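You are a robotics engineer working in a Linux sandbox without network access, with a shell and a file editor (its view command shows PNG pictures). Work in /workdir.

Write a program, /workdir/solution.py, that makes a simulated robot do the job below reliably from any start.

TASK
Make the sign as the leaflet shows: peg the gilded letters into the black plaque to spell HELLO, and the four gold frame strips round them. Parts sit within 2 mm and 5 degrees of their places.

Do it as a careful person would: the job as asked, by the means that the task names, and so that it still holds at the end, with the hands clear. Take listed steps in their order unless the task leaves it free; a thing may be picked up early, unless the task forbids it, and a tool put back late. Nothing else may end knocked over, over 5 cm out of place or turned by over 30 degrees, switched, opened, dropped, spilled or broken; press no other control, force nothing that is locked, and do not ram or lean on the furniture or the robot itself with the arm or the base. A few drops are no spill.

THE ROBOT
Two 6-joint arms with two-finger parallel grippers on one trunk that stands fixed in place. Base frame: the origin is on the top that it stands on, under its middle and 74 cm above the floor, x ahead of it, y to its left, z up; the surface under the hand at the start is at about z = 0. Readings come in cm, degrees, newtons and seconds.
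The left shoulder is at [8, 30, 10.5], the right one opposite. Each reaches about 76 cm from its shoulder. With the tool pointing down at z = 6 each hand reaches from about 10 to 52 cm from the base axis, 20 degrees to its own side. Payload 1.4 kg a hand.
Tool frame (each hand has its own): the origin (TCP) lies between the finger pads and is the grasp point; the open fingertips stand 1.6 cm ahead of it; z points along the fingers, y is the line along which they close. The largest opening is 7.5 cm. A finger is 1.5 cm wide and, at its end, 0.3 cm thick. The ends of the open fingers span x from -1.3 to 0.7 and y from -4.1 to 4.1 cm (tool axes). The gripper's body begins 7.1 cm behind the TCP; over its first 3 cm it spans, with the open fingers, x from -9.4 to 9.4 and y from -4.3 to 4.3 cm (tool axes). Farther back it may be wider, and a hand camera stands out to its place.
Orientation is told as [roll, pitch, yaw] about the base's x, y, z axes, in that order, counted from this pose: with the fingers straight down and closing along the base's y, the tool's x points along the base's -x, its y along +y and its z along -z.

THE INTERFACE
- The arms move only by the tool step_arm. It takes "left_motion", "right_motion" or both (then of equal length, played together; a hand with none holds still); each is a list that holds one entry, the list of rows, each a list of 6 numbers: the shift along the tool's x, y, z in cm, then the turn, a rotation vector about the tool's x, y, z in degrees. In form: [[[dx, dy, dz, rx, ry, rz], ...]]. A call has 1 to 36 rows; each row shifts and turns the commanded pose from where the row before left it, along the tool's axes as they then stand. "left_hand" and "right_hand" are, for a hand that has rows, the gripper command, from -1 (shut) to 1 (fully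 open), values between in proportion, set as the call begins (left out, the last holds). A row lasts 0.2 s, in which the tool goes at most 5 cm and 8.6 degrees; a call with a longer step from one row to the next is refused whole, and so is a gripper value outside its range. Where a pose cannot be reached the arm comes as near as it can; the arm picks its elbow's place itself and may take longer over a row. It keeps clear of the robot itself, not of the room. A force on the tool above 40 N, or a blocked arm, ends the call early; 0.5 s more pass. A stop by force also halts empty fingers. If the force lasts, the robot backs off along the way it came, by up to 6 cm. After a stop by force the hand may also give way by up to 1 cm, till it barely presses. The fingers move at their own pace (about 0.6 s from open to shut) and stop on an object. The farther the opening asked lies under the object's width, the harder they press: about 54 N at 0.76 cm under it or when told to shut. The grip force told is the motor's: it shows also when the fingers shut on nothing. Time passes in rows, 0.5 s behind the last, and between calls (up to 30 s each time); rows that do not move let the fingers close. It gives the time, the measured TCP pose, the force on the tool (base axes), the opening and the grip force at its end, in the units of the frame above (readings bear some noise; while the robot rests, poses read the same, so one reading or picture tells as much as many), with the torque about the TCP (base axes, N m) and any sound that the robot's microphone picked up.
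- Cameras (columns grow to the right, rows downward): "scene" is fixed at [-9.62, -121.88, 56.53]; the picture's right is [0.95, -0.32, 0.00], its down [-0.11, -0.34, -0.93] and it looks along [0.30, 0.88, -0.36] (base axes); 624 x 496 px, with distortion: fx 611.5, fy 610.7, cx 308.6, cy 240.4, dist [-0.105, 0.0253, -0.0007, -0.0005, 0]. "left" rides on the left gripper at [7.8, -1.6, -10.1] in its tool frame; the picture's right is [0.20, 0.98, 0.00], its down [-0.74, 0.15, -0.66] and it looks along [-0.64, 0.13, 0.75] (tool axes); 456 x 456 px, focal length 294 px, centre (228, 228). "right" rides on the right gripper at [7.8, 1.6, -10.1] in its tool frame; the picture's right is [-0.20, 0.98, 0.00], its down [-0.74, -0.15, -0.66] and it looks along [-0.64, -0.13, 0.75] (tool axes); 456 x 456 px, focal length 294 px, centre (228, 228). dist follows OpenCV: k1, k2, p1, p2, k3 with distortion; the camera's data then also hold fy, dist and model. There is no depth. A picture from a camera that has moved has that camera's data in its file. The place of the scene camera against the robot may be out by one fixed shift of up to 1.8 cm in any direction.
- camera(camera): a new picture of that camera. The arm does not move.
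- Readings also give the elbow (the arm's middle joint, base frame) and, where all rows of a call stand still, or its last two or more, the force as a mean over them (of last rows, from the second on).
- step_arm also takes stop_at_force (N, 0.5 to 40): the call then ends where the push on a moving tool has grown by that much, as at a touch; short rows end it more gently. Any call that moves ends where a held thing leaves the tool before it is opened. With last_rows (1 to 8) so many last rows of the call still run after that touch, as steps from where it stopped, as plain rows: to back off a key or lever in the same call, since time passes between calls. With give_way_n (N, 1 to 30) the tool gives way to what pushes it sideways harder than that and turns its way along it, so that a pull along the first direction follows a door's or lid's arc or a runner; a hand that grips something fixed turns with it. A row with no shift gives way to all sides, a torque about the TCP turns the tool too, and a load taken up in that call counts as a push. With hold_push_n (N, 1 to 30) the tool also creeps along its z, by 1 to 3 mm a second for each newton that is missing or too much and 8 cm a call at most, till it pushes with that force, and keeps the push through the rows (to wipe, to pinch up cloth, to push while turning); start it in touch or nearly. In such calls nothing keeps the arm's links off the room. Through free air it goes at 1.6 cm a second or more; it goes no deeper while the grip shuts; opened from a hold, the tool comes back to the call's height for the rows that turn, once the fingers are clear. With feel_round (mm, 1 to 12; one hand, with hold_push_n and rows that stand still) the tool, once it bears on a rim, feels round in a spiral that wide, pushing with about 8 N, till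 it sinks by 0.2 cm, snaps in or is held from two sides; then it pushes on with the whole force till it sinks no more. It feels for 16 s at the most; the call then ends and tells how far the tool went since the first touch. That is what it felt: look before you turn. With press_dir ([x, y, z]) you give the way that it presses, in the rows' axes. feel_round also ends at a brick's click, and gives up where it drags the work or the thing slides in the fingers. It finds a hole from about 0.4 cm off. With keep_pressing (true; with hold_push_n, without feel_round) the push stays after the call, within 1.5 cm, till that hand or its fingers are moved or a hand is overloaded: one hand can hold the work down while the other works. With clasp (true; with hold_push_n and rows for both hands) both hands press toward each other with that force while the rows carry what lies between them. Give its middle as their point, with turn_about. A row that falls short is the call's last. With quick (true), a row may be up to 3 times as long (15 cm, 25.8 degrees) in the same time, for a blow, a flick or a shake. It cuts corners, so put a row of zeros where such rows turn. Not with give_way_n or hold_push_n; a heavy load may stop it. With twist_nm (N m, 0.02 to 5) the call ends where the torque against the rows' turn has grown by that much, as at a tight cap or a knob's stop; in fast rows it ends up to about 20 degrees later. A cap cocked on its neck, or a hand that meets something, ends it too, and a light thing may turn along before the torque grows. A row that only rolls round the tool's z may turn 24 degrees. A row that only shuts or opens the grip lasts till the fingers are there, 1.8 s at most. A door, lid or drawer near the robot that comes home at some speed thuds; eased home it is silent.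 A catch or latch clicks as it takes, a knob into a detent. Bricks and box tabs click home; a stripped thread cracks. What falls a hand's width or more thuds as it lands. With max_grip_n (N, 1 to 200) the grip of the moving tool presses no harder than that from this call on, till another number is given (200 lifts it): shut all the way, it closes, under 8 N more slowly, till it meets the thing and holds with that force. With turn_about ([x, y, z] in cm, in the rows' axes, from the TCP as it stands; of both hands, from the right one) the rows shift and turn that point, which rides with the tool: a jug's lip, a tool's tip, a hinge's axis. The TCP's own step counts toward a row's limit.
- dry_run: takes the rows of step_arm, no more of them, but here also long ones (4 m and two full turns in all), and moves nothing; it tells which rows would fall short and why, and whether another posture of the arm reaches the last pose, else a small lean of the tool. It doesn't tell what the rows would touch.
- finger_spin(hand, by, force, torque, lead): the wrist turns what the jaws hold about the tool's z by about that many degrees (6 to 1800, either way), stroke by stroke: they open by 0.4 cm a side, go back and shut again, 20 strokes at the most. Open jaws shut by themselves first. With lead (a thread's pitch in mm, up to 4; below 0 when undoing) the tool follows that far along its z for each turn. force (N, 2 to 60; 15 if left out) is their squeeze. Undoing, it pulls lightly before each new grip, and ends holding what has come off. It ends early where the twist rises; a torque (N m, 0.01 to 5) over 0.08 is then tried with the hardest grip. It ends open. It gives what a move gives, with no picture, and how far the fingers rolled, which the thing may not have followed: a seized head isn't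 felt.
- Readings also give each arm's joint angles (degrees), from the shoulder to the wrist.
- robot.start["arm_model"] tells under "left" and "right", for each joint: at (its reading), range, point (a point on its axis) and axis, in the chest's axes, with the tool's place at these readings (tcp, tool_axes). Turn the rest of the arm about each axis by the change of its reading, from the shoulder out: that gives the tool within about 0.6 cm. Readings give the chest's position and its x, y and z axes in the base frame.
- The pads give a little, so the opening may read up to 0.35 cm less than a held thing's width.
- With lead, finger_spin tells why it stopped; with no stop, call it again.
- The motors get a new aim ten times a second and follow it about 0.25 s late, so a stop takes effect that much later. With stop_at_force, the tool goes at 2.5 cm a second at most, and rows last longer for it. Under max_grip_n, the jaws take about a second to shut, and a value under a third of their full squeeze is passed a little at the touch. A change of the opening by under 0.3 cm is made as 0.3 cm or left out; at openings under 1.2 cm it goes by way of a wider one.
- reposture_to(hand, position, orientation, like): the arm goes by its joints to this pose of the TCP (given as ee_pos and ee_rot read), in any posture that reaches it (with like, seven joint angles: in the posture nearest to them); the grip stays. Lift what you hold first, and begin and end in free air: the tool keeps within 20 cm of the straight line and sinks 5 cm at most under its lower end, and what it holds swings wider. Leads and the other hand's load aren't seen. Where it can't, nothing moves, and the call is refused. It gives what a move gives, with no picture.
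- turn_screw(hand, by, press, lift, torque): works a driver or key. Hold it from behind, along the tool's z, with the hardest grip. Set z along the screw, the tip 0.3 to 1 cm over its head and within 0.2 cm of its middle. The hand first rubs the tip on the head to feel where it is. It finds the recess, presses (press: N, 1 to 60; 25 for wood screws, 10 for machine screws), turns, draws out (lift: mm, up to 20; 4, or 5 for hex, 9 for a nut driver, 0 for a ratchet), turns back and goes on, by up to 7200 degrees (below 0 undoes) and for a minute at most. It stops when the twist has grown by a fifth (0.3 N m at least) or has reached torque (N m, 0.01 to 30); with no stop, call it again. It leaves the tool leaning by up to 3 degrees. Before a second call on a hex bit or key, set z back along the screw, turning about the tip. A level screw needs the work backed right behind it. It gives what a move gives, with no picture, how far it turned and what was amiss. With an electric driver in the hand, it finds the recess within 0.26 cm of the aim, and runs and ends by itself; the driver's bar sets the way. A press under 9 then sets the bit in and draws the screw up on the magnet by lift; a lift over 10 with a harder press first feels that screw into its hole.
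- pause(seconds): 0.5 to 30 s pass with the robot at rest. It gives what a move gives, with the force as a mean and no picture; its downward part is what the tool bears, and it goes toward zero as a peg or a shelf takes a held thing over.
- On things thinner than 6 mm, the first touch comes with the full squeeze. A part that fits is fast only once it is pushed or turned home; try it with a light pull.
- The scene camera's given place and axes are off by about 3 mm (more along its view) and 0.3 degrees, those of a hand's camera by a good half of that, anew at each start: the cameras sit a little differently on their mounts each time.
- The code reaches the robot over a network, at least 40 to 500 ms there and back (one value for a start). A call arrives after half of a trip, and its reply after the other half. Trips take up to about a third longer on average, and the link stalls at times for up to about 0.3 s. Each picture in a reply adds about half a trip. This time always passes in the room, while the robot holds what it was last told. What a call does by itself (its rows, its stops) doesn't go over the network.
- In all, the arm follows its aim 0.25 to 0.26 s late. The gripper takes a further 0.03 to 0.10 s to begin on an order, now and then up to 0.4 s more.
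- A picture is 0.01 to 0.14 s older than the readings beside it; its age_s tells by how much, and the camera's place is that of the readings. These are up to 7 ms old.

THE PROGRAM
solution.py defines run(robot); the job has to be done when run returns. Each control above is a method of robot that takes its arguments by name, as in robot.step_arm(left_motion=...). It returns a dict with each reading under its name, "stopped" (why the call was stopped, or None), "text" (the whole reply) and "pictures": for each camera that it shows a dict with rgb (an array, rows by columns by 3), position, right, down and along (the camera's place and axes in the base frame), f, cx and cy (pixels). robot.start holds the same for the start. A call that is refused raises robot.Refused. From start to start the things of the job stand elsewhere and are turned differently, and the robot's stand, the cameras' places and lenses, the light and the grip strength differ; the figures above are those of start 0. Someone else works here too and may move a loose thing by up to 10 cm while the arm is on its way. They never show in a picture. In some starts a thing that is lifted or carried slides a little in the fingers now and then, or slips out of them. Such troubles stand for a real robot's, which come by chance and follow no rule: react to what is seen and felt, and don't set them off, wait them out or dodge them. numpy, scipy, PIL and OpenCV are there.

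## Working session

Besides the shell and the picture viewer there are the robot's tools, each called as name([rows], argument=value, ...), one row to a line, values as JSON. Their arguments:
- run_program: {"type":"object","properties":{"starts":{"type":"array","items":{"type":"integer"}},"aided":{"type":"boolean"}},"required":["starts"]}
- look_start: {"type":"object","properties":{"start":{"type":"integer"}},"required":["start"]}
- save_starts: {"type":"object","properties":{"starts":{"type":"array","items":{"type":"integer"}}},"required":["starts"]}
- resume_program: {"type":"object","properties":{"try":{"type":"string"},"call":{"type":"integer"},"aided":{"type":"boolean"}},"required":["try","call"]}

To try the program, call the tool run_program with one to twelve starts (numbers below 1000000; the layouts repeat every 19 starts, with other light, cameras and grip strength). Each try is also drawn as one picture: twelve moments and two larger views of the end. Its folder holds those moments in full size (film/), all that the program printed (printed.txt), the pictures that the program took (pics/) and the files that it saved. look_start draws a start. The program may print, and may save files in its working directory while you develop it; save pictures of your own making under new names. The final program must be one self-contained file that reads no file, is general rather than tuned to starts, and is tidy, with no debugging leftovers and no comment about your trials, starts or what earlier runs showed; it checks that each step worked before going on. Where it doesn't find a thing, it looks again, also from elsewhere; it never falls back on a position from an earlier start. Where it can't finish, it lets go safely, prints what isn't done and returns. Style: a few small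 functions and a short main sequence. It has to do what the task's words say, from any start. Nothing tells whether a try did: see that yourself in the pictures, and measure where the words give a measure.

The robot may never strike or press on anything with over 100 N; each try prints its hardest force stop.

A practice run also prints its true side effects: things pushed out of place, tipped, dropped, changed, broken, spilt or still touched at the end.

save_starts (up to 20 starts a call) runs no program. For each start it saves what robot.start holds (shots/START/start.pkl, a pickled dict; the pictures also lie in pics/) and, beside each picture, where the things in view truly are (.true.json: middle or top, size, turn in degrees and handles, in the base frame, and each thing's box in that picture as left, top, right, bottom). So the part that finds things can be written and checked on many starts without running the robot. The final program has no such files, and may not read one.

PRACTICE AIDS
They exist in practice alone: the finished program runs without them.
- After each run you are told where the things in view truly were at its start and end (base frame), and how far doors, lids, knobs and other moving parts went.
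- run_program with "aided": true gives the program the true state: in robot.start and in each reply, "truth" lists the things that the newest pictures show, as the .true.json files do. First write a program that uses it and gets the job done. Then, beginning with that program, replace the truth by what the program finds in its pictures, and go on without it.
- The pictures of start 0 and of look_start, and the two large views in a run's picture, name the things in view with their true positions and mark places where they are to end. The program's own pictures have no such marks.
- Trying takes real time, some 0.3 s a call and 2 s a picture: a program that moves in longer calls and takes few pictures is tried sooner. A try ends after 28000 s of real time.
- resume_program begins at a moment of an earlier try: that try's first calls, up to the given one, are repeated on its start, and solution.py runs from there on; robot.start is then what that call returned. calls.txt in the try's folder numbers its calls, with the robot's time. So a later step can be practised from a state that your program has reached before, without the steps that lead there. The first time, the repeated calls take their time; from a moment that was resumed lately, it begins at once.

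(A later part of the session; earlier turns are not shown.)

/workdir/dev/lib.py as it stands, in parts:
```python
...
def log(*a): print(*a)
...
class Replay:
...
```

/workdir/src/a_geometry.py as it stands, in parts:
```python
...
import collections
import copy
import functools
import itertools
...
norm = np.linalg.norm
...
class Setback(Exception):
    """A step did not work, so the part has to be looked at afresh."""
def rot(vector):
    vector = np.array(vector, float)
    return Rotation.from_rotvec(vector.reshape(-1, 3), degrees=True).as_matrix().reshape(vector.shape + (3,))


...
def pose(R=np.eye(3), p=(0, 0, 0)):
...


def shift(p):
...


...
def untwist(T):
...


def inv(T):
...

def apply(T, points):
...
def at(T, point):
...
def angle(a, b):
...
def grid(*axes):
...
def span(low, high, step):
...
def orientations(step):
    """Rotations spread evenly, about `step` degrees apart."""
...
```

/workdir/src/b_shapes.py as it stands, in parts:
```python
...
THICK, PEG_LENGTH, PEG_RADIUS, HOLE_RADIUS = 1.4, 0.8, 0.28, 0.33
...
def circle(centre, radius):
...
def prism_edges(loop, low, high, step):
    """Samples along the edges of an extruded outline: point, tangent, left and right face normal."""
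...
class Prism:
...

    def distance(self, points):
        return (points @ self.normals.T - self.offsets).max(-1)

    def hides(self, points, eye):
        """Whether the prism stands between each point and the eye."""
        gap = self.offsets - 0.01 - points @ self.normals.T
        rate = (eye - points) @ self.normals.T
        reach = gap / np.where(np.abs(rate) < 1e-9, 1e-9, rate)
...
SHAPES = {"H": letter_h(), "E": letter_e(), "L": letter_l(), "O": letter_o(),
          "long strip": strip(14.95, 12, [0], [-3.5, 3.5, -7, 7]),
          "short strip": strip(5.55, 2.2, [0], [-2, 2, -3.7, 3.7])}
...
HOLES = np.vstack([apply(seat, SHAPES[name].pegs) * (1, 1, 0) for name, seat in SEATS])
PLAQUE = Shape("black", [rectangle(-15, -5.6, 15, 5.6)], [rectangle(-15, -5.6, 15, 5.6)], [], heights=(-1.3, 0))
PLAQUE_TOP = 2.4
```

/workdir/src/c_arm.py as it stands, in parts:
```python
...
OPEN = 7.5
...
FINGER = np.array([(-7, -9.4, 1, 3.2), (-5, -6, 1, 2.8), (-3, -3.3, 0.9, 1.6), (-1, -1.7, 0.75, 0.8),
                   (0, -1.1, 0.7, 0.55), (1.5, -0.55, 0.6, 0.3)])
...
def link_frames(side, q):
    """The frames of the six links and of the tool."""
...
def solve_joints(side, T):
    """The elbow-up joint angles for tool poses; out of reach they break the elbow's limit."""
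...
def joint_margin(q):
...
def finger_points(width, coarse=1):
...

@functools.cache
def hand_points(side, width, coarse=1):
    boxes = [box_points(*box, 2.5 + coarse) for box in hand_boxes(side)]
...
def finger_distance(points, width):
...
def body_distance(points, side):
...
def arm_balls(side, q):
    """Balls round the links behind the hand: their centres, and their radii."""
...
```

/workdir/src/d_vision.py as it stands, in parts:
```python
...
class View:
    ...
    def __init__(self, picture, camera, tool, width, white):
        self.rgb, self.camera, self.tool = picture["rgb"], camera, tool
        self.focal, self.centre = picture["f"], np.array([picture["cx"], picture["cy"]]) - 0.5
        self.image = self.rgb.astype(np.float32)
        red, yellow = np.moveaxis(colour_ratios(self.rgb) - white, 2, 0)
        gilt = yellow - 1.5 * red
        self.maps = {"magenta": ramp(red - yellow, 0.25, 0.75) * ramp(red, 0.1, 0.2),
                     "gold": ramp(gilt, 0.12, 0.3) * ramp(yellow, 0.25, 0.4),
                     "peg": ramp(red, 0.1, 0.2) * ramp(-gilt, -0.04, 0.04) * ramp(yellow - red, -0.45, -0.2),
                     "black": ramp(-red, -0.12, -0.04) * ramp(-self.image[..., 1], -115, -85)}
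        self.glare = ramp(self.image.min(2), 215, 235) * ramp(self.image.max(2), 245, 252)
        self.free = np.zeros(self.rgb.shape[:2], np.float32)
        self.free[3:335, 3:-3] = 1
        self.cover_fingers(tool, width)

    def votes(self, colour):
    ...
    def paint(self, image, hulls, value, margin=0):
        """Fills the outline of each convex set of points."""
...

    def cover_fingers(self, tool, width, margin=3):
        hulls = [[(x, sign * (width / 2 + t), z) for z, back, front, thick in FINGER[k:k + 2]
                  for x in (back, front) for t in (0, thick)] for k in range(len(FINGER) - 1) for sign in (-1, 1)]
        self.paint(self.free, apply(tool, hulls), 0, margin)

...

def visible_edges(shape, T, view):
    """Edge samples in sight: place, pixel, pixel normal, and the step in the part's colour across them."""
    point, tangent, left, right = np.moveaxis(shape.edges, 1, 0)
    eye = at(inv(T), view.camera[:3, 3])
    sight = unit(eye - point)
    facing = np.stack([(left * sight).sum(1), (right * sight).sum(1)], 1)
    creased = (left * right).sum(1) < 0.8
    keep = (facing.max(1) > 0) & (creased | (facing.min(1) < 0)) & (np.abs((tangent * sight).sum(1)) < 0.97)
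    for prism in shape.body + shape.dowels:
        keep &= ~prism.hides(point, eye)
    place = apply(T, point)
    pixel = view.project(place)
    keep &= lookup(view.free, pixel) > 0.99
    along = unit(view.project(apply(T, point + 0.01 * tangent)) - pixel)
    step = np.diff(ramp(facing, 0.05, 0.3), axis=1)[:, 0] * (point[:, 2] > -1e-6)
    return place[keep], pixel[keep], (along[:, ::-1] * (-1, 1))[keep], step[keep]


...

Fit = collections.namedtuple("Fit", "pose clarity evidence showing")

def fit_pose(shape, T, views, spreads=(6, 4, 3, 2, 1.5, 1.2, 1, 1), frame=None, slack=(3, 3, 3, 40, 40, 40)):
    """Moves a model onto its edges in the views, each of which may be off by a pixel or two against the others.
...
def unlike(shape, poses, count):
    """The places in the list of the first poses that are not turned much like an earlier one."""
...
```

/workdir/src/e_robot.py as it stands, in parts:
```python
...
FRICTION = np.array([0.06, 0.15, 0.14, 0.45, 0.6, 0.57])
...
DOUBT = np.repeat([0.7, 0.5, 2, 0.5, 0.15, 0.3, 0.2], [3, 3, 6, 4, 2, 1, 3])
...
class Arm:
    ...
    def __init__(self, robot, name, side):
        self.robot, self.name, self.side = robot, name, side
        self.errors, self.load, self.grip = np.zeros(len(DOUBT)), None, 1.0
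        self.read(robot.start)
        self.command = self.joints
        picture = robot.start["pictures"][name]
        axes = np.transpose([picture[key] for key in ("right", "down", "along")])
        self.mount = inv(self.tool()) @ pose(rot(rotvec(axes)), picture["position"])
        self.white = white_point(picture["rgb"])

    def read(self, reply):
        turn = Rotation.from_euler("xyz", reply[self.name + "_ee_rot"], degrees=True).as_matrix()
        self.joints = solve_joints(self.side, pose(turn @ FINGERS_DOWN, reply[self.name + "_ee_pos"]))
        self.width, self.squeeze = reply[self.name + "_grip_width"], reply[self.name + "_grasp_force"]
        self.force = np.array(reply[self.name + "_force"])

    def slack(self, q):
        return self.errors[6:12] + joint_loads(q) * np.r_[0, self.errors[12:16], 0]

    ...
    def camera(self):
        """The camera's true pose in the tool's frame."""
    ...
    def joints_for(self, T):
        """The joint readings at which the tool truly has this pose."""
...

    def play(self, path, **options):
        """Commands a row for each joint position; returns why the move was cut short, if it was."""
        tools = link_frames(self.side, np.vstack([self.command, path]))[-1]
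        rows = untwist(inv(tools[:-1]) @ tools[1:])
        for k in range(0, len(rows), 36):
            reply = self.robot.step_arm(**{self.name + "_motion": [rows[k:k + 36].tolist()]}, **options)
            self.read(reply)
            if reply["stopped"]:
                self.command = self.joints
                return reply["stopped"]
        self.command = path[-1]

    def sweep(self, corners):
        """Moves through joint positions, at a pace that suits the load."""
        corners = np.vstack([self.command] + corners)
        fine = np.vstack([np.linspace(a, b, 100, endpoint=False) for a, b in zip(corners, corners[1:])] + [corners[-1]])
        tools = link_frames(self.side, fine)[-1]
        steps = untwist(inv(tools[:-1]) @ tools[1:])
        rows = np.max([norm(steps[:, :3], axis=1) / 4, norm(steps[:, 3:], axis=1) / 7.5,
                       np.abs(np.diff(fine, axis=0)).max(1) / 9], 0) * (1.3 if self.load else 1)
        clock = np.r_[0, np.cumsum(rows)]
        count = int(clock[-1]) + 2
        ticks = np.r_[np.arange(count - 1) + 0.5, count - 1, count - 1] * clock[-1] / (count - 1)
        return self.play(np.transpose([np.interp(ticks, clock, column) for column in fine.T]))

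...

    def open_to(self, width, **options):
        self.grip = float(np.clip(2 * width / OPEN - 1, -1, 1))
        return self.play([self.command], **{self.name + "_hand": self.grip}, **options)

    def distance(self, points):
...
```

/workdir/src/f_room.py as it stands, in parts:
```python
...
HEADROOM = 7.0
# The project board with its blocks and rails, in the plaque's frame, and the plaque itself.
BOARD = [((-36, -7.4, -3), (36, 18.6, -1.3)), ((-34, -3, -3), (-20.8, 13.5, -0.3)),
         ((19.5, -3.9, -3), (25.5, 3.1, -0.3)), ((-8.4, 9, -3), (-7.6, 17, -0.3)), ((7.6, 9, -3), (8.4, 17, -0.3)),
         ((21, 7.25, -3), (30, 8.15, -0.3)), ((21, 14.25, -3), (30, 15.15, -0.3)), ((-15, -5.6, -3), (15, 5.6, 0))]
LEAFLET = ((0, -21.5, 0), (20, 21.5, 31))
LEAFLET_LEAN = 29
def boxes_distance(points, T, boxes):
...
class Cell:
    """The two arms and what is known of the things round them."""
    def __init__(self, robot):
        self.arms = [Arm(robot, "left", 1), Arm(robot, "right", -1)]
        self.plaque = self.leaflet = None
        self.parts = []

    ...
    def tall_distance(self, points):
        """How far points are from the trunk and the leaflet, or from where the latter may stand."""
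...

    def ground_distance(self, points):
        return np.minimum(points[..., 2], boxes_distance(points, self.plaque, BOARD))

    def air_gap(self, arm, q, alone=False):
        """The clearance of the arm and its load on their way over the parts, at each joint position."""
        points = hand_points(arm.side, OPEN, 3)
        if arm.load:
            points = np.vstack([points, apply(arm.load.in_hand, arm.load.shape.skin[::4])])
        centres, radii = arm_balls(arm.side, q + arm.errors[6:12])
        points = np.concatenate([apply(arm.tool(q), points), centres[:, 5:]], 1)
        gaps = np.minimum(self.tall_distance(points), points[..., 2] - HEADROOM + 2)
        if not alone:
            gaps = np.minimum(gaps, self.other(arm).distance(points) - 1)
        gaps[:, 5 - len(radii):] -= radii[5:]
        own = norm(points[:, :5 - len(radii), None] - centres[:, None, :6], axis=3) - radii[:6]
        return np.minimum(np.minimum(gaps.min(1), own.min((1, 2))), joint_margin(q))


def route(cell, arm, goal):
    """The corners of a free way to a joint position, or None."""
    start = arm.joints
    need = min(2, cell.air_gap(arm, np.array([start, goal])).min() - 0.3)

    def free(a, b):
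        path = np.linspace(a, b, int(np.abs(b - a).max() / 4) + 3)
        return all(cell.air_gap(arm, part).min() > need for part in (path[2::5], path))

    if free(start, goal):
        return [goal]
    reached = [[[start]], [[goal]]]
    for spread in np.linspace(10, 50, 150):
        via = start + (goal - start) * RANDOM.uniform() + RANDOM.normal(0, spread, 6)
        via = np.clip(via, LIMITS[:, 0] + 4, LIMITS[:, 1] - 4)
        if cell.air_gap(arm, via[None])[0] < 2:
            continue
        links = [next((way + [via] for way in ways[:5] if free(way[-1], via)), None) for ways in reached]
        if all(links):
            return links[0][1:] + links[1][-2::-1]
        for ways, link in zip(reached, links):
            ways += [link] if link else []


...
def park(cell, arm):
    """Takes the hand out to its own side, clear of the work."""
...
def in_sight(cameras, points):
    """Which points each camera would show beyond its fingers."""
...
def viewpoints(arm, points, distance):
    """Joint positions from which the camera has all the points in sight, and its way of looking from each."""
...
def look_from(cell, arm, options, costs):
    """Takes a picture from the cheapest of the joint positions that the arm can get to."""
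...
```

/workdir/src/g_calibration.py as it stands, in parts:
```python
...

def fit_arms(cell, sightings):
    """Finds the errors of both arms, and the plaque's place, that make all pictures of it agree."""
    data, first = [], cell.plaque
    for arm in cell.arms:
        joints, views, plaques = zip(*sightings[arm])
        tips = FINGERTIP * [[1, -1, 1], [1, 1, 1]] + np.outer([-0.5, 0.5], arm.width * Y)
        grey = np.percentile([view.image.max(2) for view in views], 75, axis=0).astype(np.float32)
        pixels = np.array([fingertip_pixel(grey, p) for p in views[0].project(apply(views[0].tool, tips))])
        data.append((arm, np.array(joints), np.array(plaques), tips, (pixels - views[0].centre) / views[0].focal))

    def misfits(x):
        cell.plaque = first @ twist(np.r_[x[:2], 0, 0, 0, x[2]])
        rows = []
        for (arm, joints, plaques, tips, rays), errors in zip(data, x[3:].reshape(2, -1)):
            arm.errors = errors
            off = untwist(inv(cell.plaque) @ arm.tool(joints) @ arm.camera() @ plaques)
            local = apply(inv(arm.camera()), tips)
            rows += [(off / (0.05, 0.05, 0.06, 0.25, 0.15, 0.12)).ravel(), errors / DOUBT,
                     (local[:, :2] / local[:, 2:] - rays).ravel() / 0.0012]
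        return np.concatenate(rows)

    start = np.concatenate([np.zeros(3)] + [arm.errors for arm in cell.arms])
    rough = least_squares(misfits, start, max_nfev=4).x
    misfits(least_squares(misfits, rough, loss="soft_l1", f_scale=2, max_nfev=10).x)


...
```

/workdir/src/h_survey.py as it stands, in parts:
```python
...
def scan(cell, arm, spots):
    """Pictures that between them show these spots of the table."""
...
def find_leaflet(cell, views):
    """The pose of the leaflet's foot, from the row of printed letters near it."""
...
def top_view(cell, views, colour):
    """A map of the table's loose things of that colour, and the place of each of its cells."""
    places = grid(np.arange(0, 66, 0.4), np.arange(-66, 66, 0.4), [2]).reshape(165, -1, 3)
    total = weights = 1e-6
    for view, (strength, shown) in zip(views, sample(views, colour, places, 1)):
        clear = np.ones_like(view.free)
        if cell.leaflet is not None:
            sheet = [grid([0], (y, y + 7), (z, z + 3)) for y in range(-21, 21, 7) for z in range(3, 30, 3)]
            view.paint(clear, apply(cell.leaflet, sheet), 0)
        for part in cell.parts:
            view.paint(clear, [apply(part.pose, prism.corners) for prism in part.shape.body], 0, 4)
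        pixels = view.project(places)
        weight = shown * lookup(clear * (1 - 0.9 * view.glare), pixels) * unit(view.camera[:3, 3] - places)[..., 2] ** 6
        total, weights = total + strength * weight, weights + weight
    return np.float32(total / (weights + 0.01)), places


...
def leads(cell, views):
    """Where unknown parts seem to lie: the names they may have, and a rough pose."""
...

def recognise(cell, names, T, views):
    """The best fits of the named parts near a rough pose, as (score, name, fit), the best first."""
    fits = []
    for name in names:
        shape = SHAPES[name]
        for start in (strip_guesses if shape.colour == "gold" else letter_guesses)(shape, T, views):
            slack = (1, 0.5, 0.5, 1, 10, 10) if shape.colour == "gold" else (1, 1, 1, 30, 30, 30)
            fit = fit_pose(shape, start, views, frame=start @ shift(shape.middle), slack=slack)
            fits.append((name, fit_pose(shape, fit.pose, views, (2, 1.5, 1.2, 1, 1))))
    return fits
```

View /workdir/start0/pics/000_scene.png

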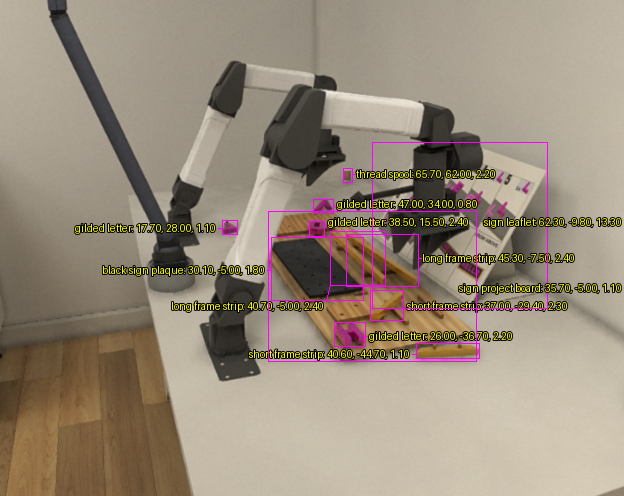

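```bash
cd /workdir && cp -r src src_ctx2 && python - <<'EOF'
import re
def sub(f, a, b):
    s=open(f).read(); assert s.count(a)==1,(f,a,s.count(a)); open(f,'w').write(s.replace(a,b))
f='src/b_shapes.py'
sub(f,'''    def distance(self, points):
        return (points @ self.normals.T''','''    def moved(self, T):
        other = copy.copy(self)
        other.corners, other.normals = apply(T, self.corners), self.normals @ T[:3, :3].T
        other.offsets = self.offsets + other.normals @ T[:3, 3]
        return other

    def distance(self, points):
        return (points @ self.normals.T''')
sub(f,'''PLAQUE_TOP = 2.4
''','''PLAQUE_TOP = 2.4


class Part:
    """A letter or strip: its pose, its pose in the tool's frame while held, and its seat once pegged in."""

    def __init__(self, name, T):
        self.name, self.shape, self.pose = name, SHAPES[name], T
        self.in_hand = self.width = self.seat = None


def sign_shape(parts):
    """The plaque with the rims of its holes and the parts that are pegged into it, as one shape."""
    sign = copy.copy(PLAQUE)
    rims = np.vstack([prism_edges(circle(hole, HOLE_RADIUS)[::-1], -1, 0, 9)[::3] for hole in HOLES])
    edges = [PLAQUE.edges, rims]
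    for part in parts:
        if part.seat is not None:
            edges.append(part.shape.edges @ part.seat[:3, :3].T + np.outer([1, 0, 0, 0], part.seat[:3, 3]))
            sign.body = sign.body + [prism.moved(part.seat) for prism in part.shape.body]
    sign.edges = np.vstack(edges)
    return sign
''')
f='src/d_vision.py'
sub(f,'''        self.cover_fingers(tool, width)
''','''        self.paint(self.free, apply(tool, finger_hulls(width)), 0, 3)
''')
s=open(f).read(); i=s.index('    def cover_fingers'); j=s.index('def visible_edges')
s=s[:i]+'''    def without(self, hulls, margin=3):
        """The same view with these convex things masked out."""
        view = copy.copy(self)
        view.free = self.paint(self.free.copy(), hulls, 0, margin)
        return view


'''+s[j:]; open(f,'w').write(s)
sub('src/c_arm.py','''@functools.cache
def hand_points''','''def finger_hulls(width):
    """The corners of the fingers' convex pieces, the two tips last."""
    return np.array([[(x, sign * (width / 2 + t), z) for z, back, front, thick in FINGER[k:k + 2]
                      for x in (back, front) for t in (0, thick)] for k in range(len(FINGER) - 1) for sign in (-1, 1)])


@functools.cache
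def hand_points''')
sub('src/b_shapes.py','''        self.in_hand = self.width = self.seat = None
''','''        self.in_hand = self.width = self.seat = None

    def hulls(self):
        return [apply(self.pose, prism.corners) for prism in self.shape.body + self.shape.dowels]

    def distance(self, points):
        return self.shape.distance(apply(inv(self.pose), points))
''')
f='src/e_robot.py'
s=open(f).read(); i=s.index('    def play('); j=s.index('    def sweep(')
s=s[:i]+'''    def play(self, path, **options):
        """Commands a row for each joint position; returns why the move was cut short, if it was.

        Rows are relative, so the command is kept track of, and corrected by where free moves end.
        """
        tools, expected = link_frames(self.side, np.vstack([self.command, path]))[-1], self.joints
        rows = untwist(inv(tools[:-1]) @ tools[1:])
        for k in range(0, len(rows), 36):
            try:
                reply = self.robot.step_arm(**{self.name + "_motion": [rows[k:k + 36].tolist()]}, **options)
            except self.robot.Refused as refusal:
                raise Setback(str(refusal)) from refusal
            self.read(reply)
            if reply["stopped"] or "hold_push_n" in options:
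                self.command = self.joints
                return reply["stopped"]
        for q in path:
            expected = np.clip(expected, q - FRICTION, q + FRICTION)
        self.command = path[-1] + (0 if options else 0.6) * (self.joints - expected)

'''+s[j:]
s=s.replace('''        self.grip = float(np.clip(2 * width / OPEN - 1, -1, 1))
        return self.play([self.command], **{self.name + "_hand": self.grip}, **options)
''','''        self.play([self.command], **{self.name + "_hand": float(np.clip(2 * width / OPEN - 1, -1, 1))})
''').replace('def open_to(self, width, **options)','def open_to(self, width)').replace('self.errors, self.load, self.grip = np.zeros(len(DOUBT)), None, 1.0','self.errors, self.load = np.zeros(len(DOUBT)), None')
s=s.replace('''        self.force = np.array(reply[self.name + "_force"])
''','''        self.force = np.array(reply[self.name + "_force"])
        if self.load:
            self.load.pose = self.tool() @ self.load.in_hand
''')
s=s.replace('''    def distance(self, points):
        """How far points are from this arm and what it holds."""
        local = apply(inv(self.tool()), points.reshape(-1, 3)).astype(np.float32)
        centres, radii = arm_balls(self.side, self.joints + self.slack(self.joints))
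        gaps = [norm(local - at(inv(self.tool()), centre).astype(np.float32), axis=1) - radius
                for centre, radius in zip(centres, radii)]
''','''    def distance(self, points):
        """How far points are from this arm and what it holds."""
        frame = inv(self.tool())
        local = apply(frame, points.reshape(-1, 3)).astype(np.float32)
        centres, radii = arm_balls(self.side, self.joints + self.errors[6:12])
        gaps = [norm(local - np.float32(centre), axis=1) - radius for centre, radius in zip(apply(frame, centres), radii)]
''')
open(f,'w').write(s)
f='src/f_room.py'
s=open(f).read(); i=s.index('    def ground_distance'); j=s.index('def route(')
s=s[:i]+'''    def ground_distance(self, points):
        return np.minimum(np.minimum(points[..., 2], boxes_distance(points, self.board, BOARD)),
                          boxes_distance(points, self.plaque, [((-15, -5.6, -3), (15, 5.6, 0))]))

    def air_gap(self, arm, q, alone=False, headroom=HEADROOM):
        """The clearance of the arm and its load on their way over the parts, at each joint position."""
        points = hand_points(arm.side, OPEN, 3)
        if arm.load:
            points = np.vstack([points, apply(arm.load.in_hand, arm.load.shape.skin[::4])])
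        centres, radii = arm_balls(arm.side, q + arm.errors[6:12])
        points = np.concatenate([apply(arm.tool(q), points), centres[:, 5:]], 1)
        gaps = np.minimum(self.tall_distance(points), points[..., 2] - headroom + 2)
        if not alone:
            gaps = np.minimum(gaps, self.other(arm).distance(points) - 1)
        gaps[:, 5 - len(radii):] -= radii[5:]
        own = norm(points[:, :5 - len(radii), None] - centres[:, None, :6], axis=3) - radii[:6]
        return np.minimum(np.minimum(gaps.min(1), own.min((1, 2))), joint_margin(q))

    def finger_room(self, arm, tool, width, part):
        """The room that the hand has to spare among the things on the table, other than that part."""
        local = np.vstack([hand_points(arm.side, width), finger_points(width) - 1.5 * Z])
        points = apply(tool, local)
        gaps = [self.ground_distance(points)] + [other.distance(points) - 0.1 for other in self.parts
                                                 if other is not part and norm(other.pose[:3, 3] - tool[:3, 3]) < 30]
        return (np.min(gaps, 0) - 0.07 * (1.5 - local[:, 2])).min()

    def view_of(self, view, part):
        """The view without the other parts."""
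        return view.without([hull for other in self.parts if other is not part for hull in other.hulls()])


'''+s[j:]
s=s.replace(", ((-15, -5.6, -3), (15, 5.6, 0))]\nLEAFLET","]\nLEAFLET").replace("in the plaque's frame, and the plaque itself.","in the frame of the plaque where it first lies.")
s=s.replace("self.plaque = self.leaflet = None","self.plaque = self.board = self.leaflet = None")
open(f,'w').write(s)
sub('src/g_calibration.py','''    fit_arms(cell, sightings)

''','''    fit_arms(cell, sightings)
    cell.board = cell.plaque

''')
f='src/h_survey.py'
s=open(f).read(); i=s.index('def recognise')
s=s[:i]+'''def recognise(cell, names, T, views):
    """The unlike fits of the named parts near a rough pose, as (score, name, fit), the best first."""
    found = []
    for name in names:
        shape, fits = SHAPES[name], []
        for start in (strip_guesses if shape.colour == "gold" else letter_guesses)(shape, T, views):
            slack = (1, 0.5, 0.5, 1, 10, 10) if shape.colour == "gold" else (1, 1, 1, 30, 30, 30)
            fit = fit_pose(shape, start, views, frame=start @ shift(shape.middle), slack=slack)
            fit = fit_pose(shape, fit.pose, views, FINE)
            gap = cell.ground_distance(apply(fit.pose, shape.skin)).min()
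            fits.append((fit.evidence @ (0.1, 1) - 4 * len(views) * np.clip(abs(gap) - 0.3, 0, 0.5), name, fit))
        fits.sort(key=lambda entry: -entry[0])
        found += [fits[k] for k in unlike(shape, np.array([fit.pose for _, _, fit in fits]), 2)]
    return sorted(found, key=lambda entry: -entry[0])


def look_at(cell, points, earlier, distance=19, steepest=50, arms=None):
    """A picture of the points, from a side that the earlier views of them were not taken from."""
    middle = np.mean(points, 0)
    seen = [middle - view.camera[:3, 3] for view in earlier if in_sight(view.camera, middle[None])[0]]
    for arm in arms or sorted(cell.arms, key=lambda arm: abs(middle[1] - 30 * arm.side)):
        options, sights = viewpoints(arm, points, distance)
        novelty = np.min([np.full(len(sights), 55)] + [angle(sights, way) for way in seen], 0)
        if len(options):
            if not cell.other(arm).load:
                park(cell, cell.other(arm))
            with contextlib.suppress(Setback):
                return look_from(cell, arm, options, 2 * np.maximum(angle(sights, -Z) - steepest, 0) - novelty)
    raise Setback("there is no place to look from")


def inspect(cell, names, T):
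    """Looks at a thing from several sides, a long one at both ends, till it is clear what it is and how it lies."""
    half = SHAPES[names[0]].length / 2
    spots = [[-half + 2.5, half - 2.5]] if half < 10 else [[-12.5], [12.5]]
    views = []
    for count in (3 if half < 10 else 2, 2, 2):
        for spot in spots:
            points = np.vstack([at(T, x * X) + grid(*[[-2, 2]] * 3) for x in spot])
            for _ in range(count):
                views.append(cell.view_of(look_at(cell, points, views), None))
        (score, name, fit), *others = recognise(cell, names, T, views)
        log('inspect', name, untwist(fit.pose), round(score), [(n[:2], round(s)) for s, n, _ in others[:2]], fit.clarity.round(2), round(fit.showing, 2))  # DEV
        if fit.showing < 0.3:
            return None
        if fit.clarity > 0.55 and fit.showing > 0.7 and all(rival < score - 1.5 * len(views) for rival, _, _ in others):
            break
    return Part(name, fit.pose) if fit.clarity > 0.4 and fit.showing > 0.55 else None


def survey(cell, middle=(30, 0), reach=100):
    """Finds and measures afresh the loose parts within that reach of a point of the table."""
    cell.parts = [part for part in cell.parts if part.seat is not None or norm(part.pose[:2, 3] - middle) > reach]
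    spots, views = grid(span(10, 56, 4), span(-56, 56, 4), [2]), []
    spots = spots[norm(spots[:, :2] - middle, axis=1) < reach]
    for arm in cell.arms[::-1]:
        mine = (spots[:, 1] * arm.side >= 0) & (norm(spots[:, :2] - (6, 30 * arm.side), axis=1) > 8)
        views += scan(cell, arm, spots[mine]) if mine.any() else []
    if cell.leaflet is None and reach >= 100:
        cell.leaflet = find_leaflet(cell, views)
    for names, T in sorted(leads(cell, views), key=lambda lead: -lead[1][1, 3]):
        with contextlib.suppress(Setback):
            part = inspect(cell, names, T)
            if part and all(other.distance(apply(part.pose, part.shape.patches)).min() > -0.4 for other in cell.parts):
                cell.parts.append(part)


'''
s=s.replace("np.arange(0, 66, 0.4), np.arange(-66, 66, 0.4), [2]).reshape(165, -1, 3)","np.arange(0, 60, 0.4), np.arange(-66, 66, 0.4), [2]).reshape(150, -1, 3)")
s=s.replace("view.paint(clear, [apply(part.pose, prism.corners) for prism in part.shape.body], 0, 4)","view.paint(clear, part.hulls(), 0, 4)")
open(f,'w').write(s)
sub('src/a_geometry.py','import copy\n','import contextlib\nimport copy\n')
sub('src/d_vision.py','''Fit = collections''','''FINE = (2, 2, 1.5, 1.2, 1, 1)
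Fit = collections''')
EOF
cat > src/i_plan.py <<'EOF'
# ---------------------------------------------------------------------------------------- planning

# A way for an arm to hold a part: the tool's pose in the part's frame, the width pinched, and a cost.
Hold = collections.namedtuple("Hold", "arm tool width cost")
PAD = grid([-0.4, 0, 0.4], [0], np.arange(-0.4, 1.5, 0.2))
GRIP_ROOM, RELEASE_ROOM, STANDOFF = 1.4, 0.7, 5
MEETINGS = pose(orientations(15), grid([22, 32], [-9, 0, 9], [15, 22, 30])[:, None]).reshape(-1, 4, 4)


@functools.cache
def all_holds(arm, shape):
    """Every hold in which both pads bear well on the part and nothing else touches it."""
    holds = []
    for (k, (x, y, axis, width)), way, turn, depth in itertools.product(
            enumerate(shape.pinches), (1, -1), range(0, 360, 15), (0.15, 0.42, 1.0)):
        along = rot(turn * axis) @ (X if axis[2] else -Z)
        tool = pose(np.transpose([np.cross(way * axis, along), way * axis, along]),
                    (x, y, THICK / 2) + (depth - 1.5) * along)
        bearing = min((shape.distance(apply(tool, PAD + side * (width / 2 - 0.1) * Y)) < 0).sum() for side in (1, -1))
        skin = apply(inv(tool), shape.skin)
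        if bearing >= 11 and body_distance(skin, arm.side).min() > 1 and finger_distance(skin, width + 0.3).min() > 0.1:
            holds.append(Hold(arm, tool, width, 30 / min(bearing, 20) + (k >= shape.firm) + 0.1 * k))
    return holds


def reach_cost(cell, hold, T, part, room):
    """The cost of having the hand at a part with this pose, among the things on the table; it may be infinite."""
    arm, tool = hold.arm, T @ hold.tool
    lean = angle(tool[:3, 2], -Z)
    if lean > 60:
        return np.inf
    q = solve_joints(arm.side, np.array([tool, over(tool @ shift(-STANDOFF * Z), 3)])) - arm.errors[6:12]
    margin = joint_margin(q).min()
    spare = cell.finger_room(arm, tool, hold.width + room, part) if margin > 4 else 0
    if spare < 0.12 or cell.air_gap(arm, q, alone=True, headroom=-3).min() < 1:
        return np.inf
    return (lean / 25) ** 2 + 15 / margin + 0.15 / spare


def over(T, height):
    return shift(height * Z) @ T


def seat_cost(cell, hold, part, seat):
    """The cost of pegging the part in with this hold, and the better of the ways round that it fits its seat."""
    tool, pegs = hold.tool, part.shape.pegs
    askew = norm((tool[:3, 3] + tool[:3, 2] - pegs.mean(0))[:2])
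    if angle(tool[:3, 2], -Z) > 40 or abs(tool[2, 1]) > 0.3 or askew > 2.2:
        return np.inf, seat
    return min(((askew + reach_cost(cell, hold, cell.plaque @ seat @ twin, part, RELEASE_ROOM), seat @ twin)
                for twin in part.shape.twins), key=lambda option: option[0])


def priced(holds, price):
    """The holds that have a finite price, with it added to their cost, the cheapest first."""
    holds = [hold._replace(cost=hold.cost + price(hold)) for hold in holds]
    return sorted((hold for hold in holds if np.isfinite(hold.cost)), key=lambda hold: hold.cost)


def hands_gap(first, second):
    """The clearance between two hands on one part, with their fingers shut or open."""
    if angle(first.tool[:3, 2], second.tool[:3, 2]) < 55:
        return 0
    gaps = []
    for a, b in ((first, second), (second, first)):
        points = np.vstack([hand_points(b.arm.side, b.width + room) for room in (0, GRIP_ROOM)])
        points = apply(inv(a.tool) @ b.tool, points)
        gaps += [body_distance(points, a.arm.side).min() / 4]
        gaps += [finger_distance(points, a.width + room).min() for room in (0, GRIP_ROOM)]
    return min(gaps)


@functools.cache
def meeting_tools(arm):
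    """The tool poses in which the arm can offer a part, and its joint margins there."""
    margins = joint_margin(solve_joints(arm.side, MEETINGS) - arm.errors[6:12])
    return MEETINGS[margins > 8], margins[margins > 8]


def meeting(cell, part, giving, taking):
    """The cost and the part's pose for passing it from one hold to another; the cost may be infinite."""
    tools, margins = meeting_tools(giving.arm)
    poses = tools @ inv(giving.tool)
    for hold, back in ((taking, 0), (taking, STANDOFF), (giving, STANDOFF)):
        q = solve_joints(hold.arm.side, poses @ hold.tool @ shift(-back * Z)) - hold.arm.errors[6:12]
        margins = np.minimum(margins, joint_margin(q))
        poses, margins = poses[margins > 8], margins[margins > 8]
    costs = 30 / margins + poses[:, 2, 3] / 10
    for k in np.argsort(costs)[:12]:
        pair = copy.copy(cell)
        pair.arms = [copy.copy(arm) for arm in cell.arms]
        for arm, hold in zip(pair.arms, (giving, taking)[::giving.arm.side]):
            arm.load = None
            arm.joints = arm.joints_for(poses[k] @ hold.tool @ shift(-STANDOFF * Z))
        skin = apply(poses[k], part.shape.skin)
        if (min(cell.tall_distance(skin).min(), skin[:, 2].min() - HEADROOM) > 2
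                and all(pair.air_gap(arm, arm.joints[None])[0] > 2 for arm in pair.arms)):
            return costs[k], poses[k]
    return np.inf, None


def handovers(cell, part, holds, wanted):
    """Ways to pass the part from one of the holds to a wanted one, as (cost, giving, taking, the part's pose)."""
    pairs = sorted(((a, b) for a in holds for b in wanted if a.arm is not b.arm), key=lambda p: p[0].cost + p[1].cost)
    roomy = ((a, b, gap) for a, b in pairs[:4000] if (gap := hands_gap(a, b)) > 0.4)
    for giving, taking, gap in itertools.islice(roomy, 40):
        cost, T = meeting(cell, part, giving, taking)
        if T is not None:
            yield giving.cost + taking.cost + cost + 1 / gap, giving, taking, T


def plan(cell, part, seat, holds):
    """The best start from one of these holds: (cost, hold, the hold to pass the part to or None, where to meet)."""
    def onward(hold):
        return next((goal.cost + 5 for goal in wanted if goal.arm is not hold.arm and hands_gap(hold, goal) > 0.5), np.inf)

    ways = [(hold.cost, hold, None, None) for hold in priced(holds, lambda h: seat_cost(cell, h, part, seat)[0])]
    if holds and not ways:
        every = [hold for arm in cell.arms for hold in all_holds(arm, part.shape)]
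        wanted = priced(every, lambda hold: seat_cost(cell, hold, part, seat)[0])
        ways = list(handovers(cell, part, holds, wanted)) or list(handovers(cell, part, holds, priced(every, onward)))
    return min(ways, key=lambda way: way[0], default=(np.inf, None, None, None))


def plan_pick(cell, part, seat):
    every = [hold for arm in cell.arms for hold in all_holds(arm, part.shape)]
    return plan(cell, part, seat, priced(every, lambda hold: reach_cost(cell, hold, part.pose, part, GRIP_ROOM)))


EOF
cat > dev/t27.py <<'EOF'
exec(open('/workdir/dev/lib.py').read())
d='runs/012_start0'; cell=Cell(Replay(d))
for n,sh in SHAPES.items():
    t=time.time(); H=all_holds(cell.arms[0],sh); print(n,len(H),round(time.time()-t,2), collections.Counter((round(h.width,1)) for h in H))
print(len(MEETINGS),len(meeting_tools(cell.arms[0])[0]))
EOF
python dev/t27.py; cat shots/0/pics/000_scene.true.json | head -c 900
```

```text
H 1046 0.34 Counter({3.6: 432, 1.4: 326, 5: 288})
E 968 0.3 Counter({5: 432, 3.6: 284, 1.4: 252})
L 753 0.23 Counter({1.1: 302, 1.4: 165, 5: 144, 3.6: 142})
O 892 0.31 Counter({3.6: 432, 1.4: 316, 5: 144})
long strip 681 0.3 Counter({1.2: 341, 1.4: 340})
short strip 878 0.26 Counter({1.2: 622, 1.4: 256})
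79056 8369
{"time_s": 0.0, "things": [{"name": "gilded letter", "centre": [26.0, -36.7, 2.2], "size": [3.6, 5.0, 2.2], "yaw": 0.0, "tilt": 0, "foot_top_z": [1.1, 3.3], "box": [334, 322, 365, 346]}, {"name": "gilded letter", "centre": [17.7, 28.0, 1.1], "size": [3.6, 5.0, 2.2], "yaw": -165.0, "tilt": 180, "foot_top_z": [0.0, 2.2], "box": [222, 220, 237, 234]}, {"name": "gilded letter", "centre": [47.0, 34.0, 0.8], "size": [3.6, 5.0, 2.2], "yaw": 21.0, "tilt": 90, "foot_top_z": [-2.1, 3.6], "box": [313, 199, 333, 213]}, {"name": "gilded letter", "centre": [38.5, 15.5, 2.4], "size": [3.6, 5.0, 2.2], "yaw": -23.0, "tilt": 4, "foot_top_z": [1.1, 3.7], "box": [309, 221, 324, 236]}, {"name": "long frame strip", "centre": [40.7, -5.0, 2.4], "size": [29.9, 1.2, 2.2], "yaw": -90.0, "tilt": 0, "foot_top_z": [1.3, 3.5], "box": [330, 231, 385, 285]}, {"name": "long frame strip", "centre": [45.3, -7.5, 2.4], "si
```

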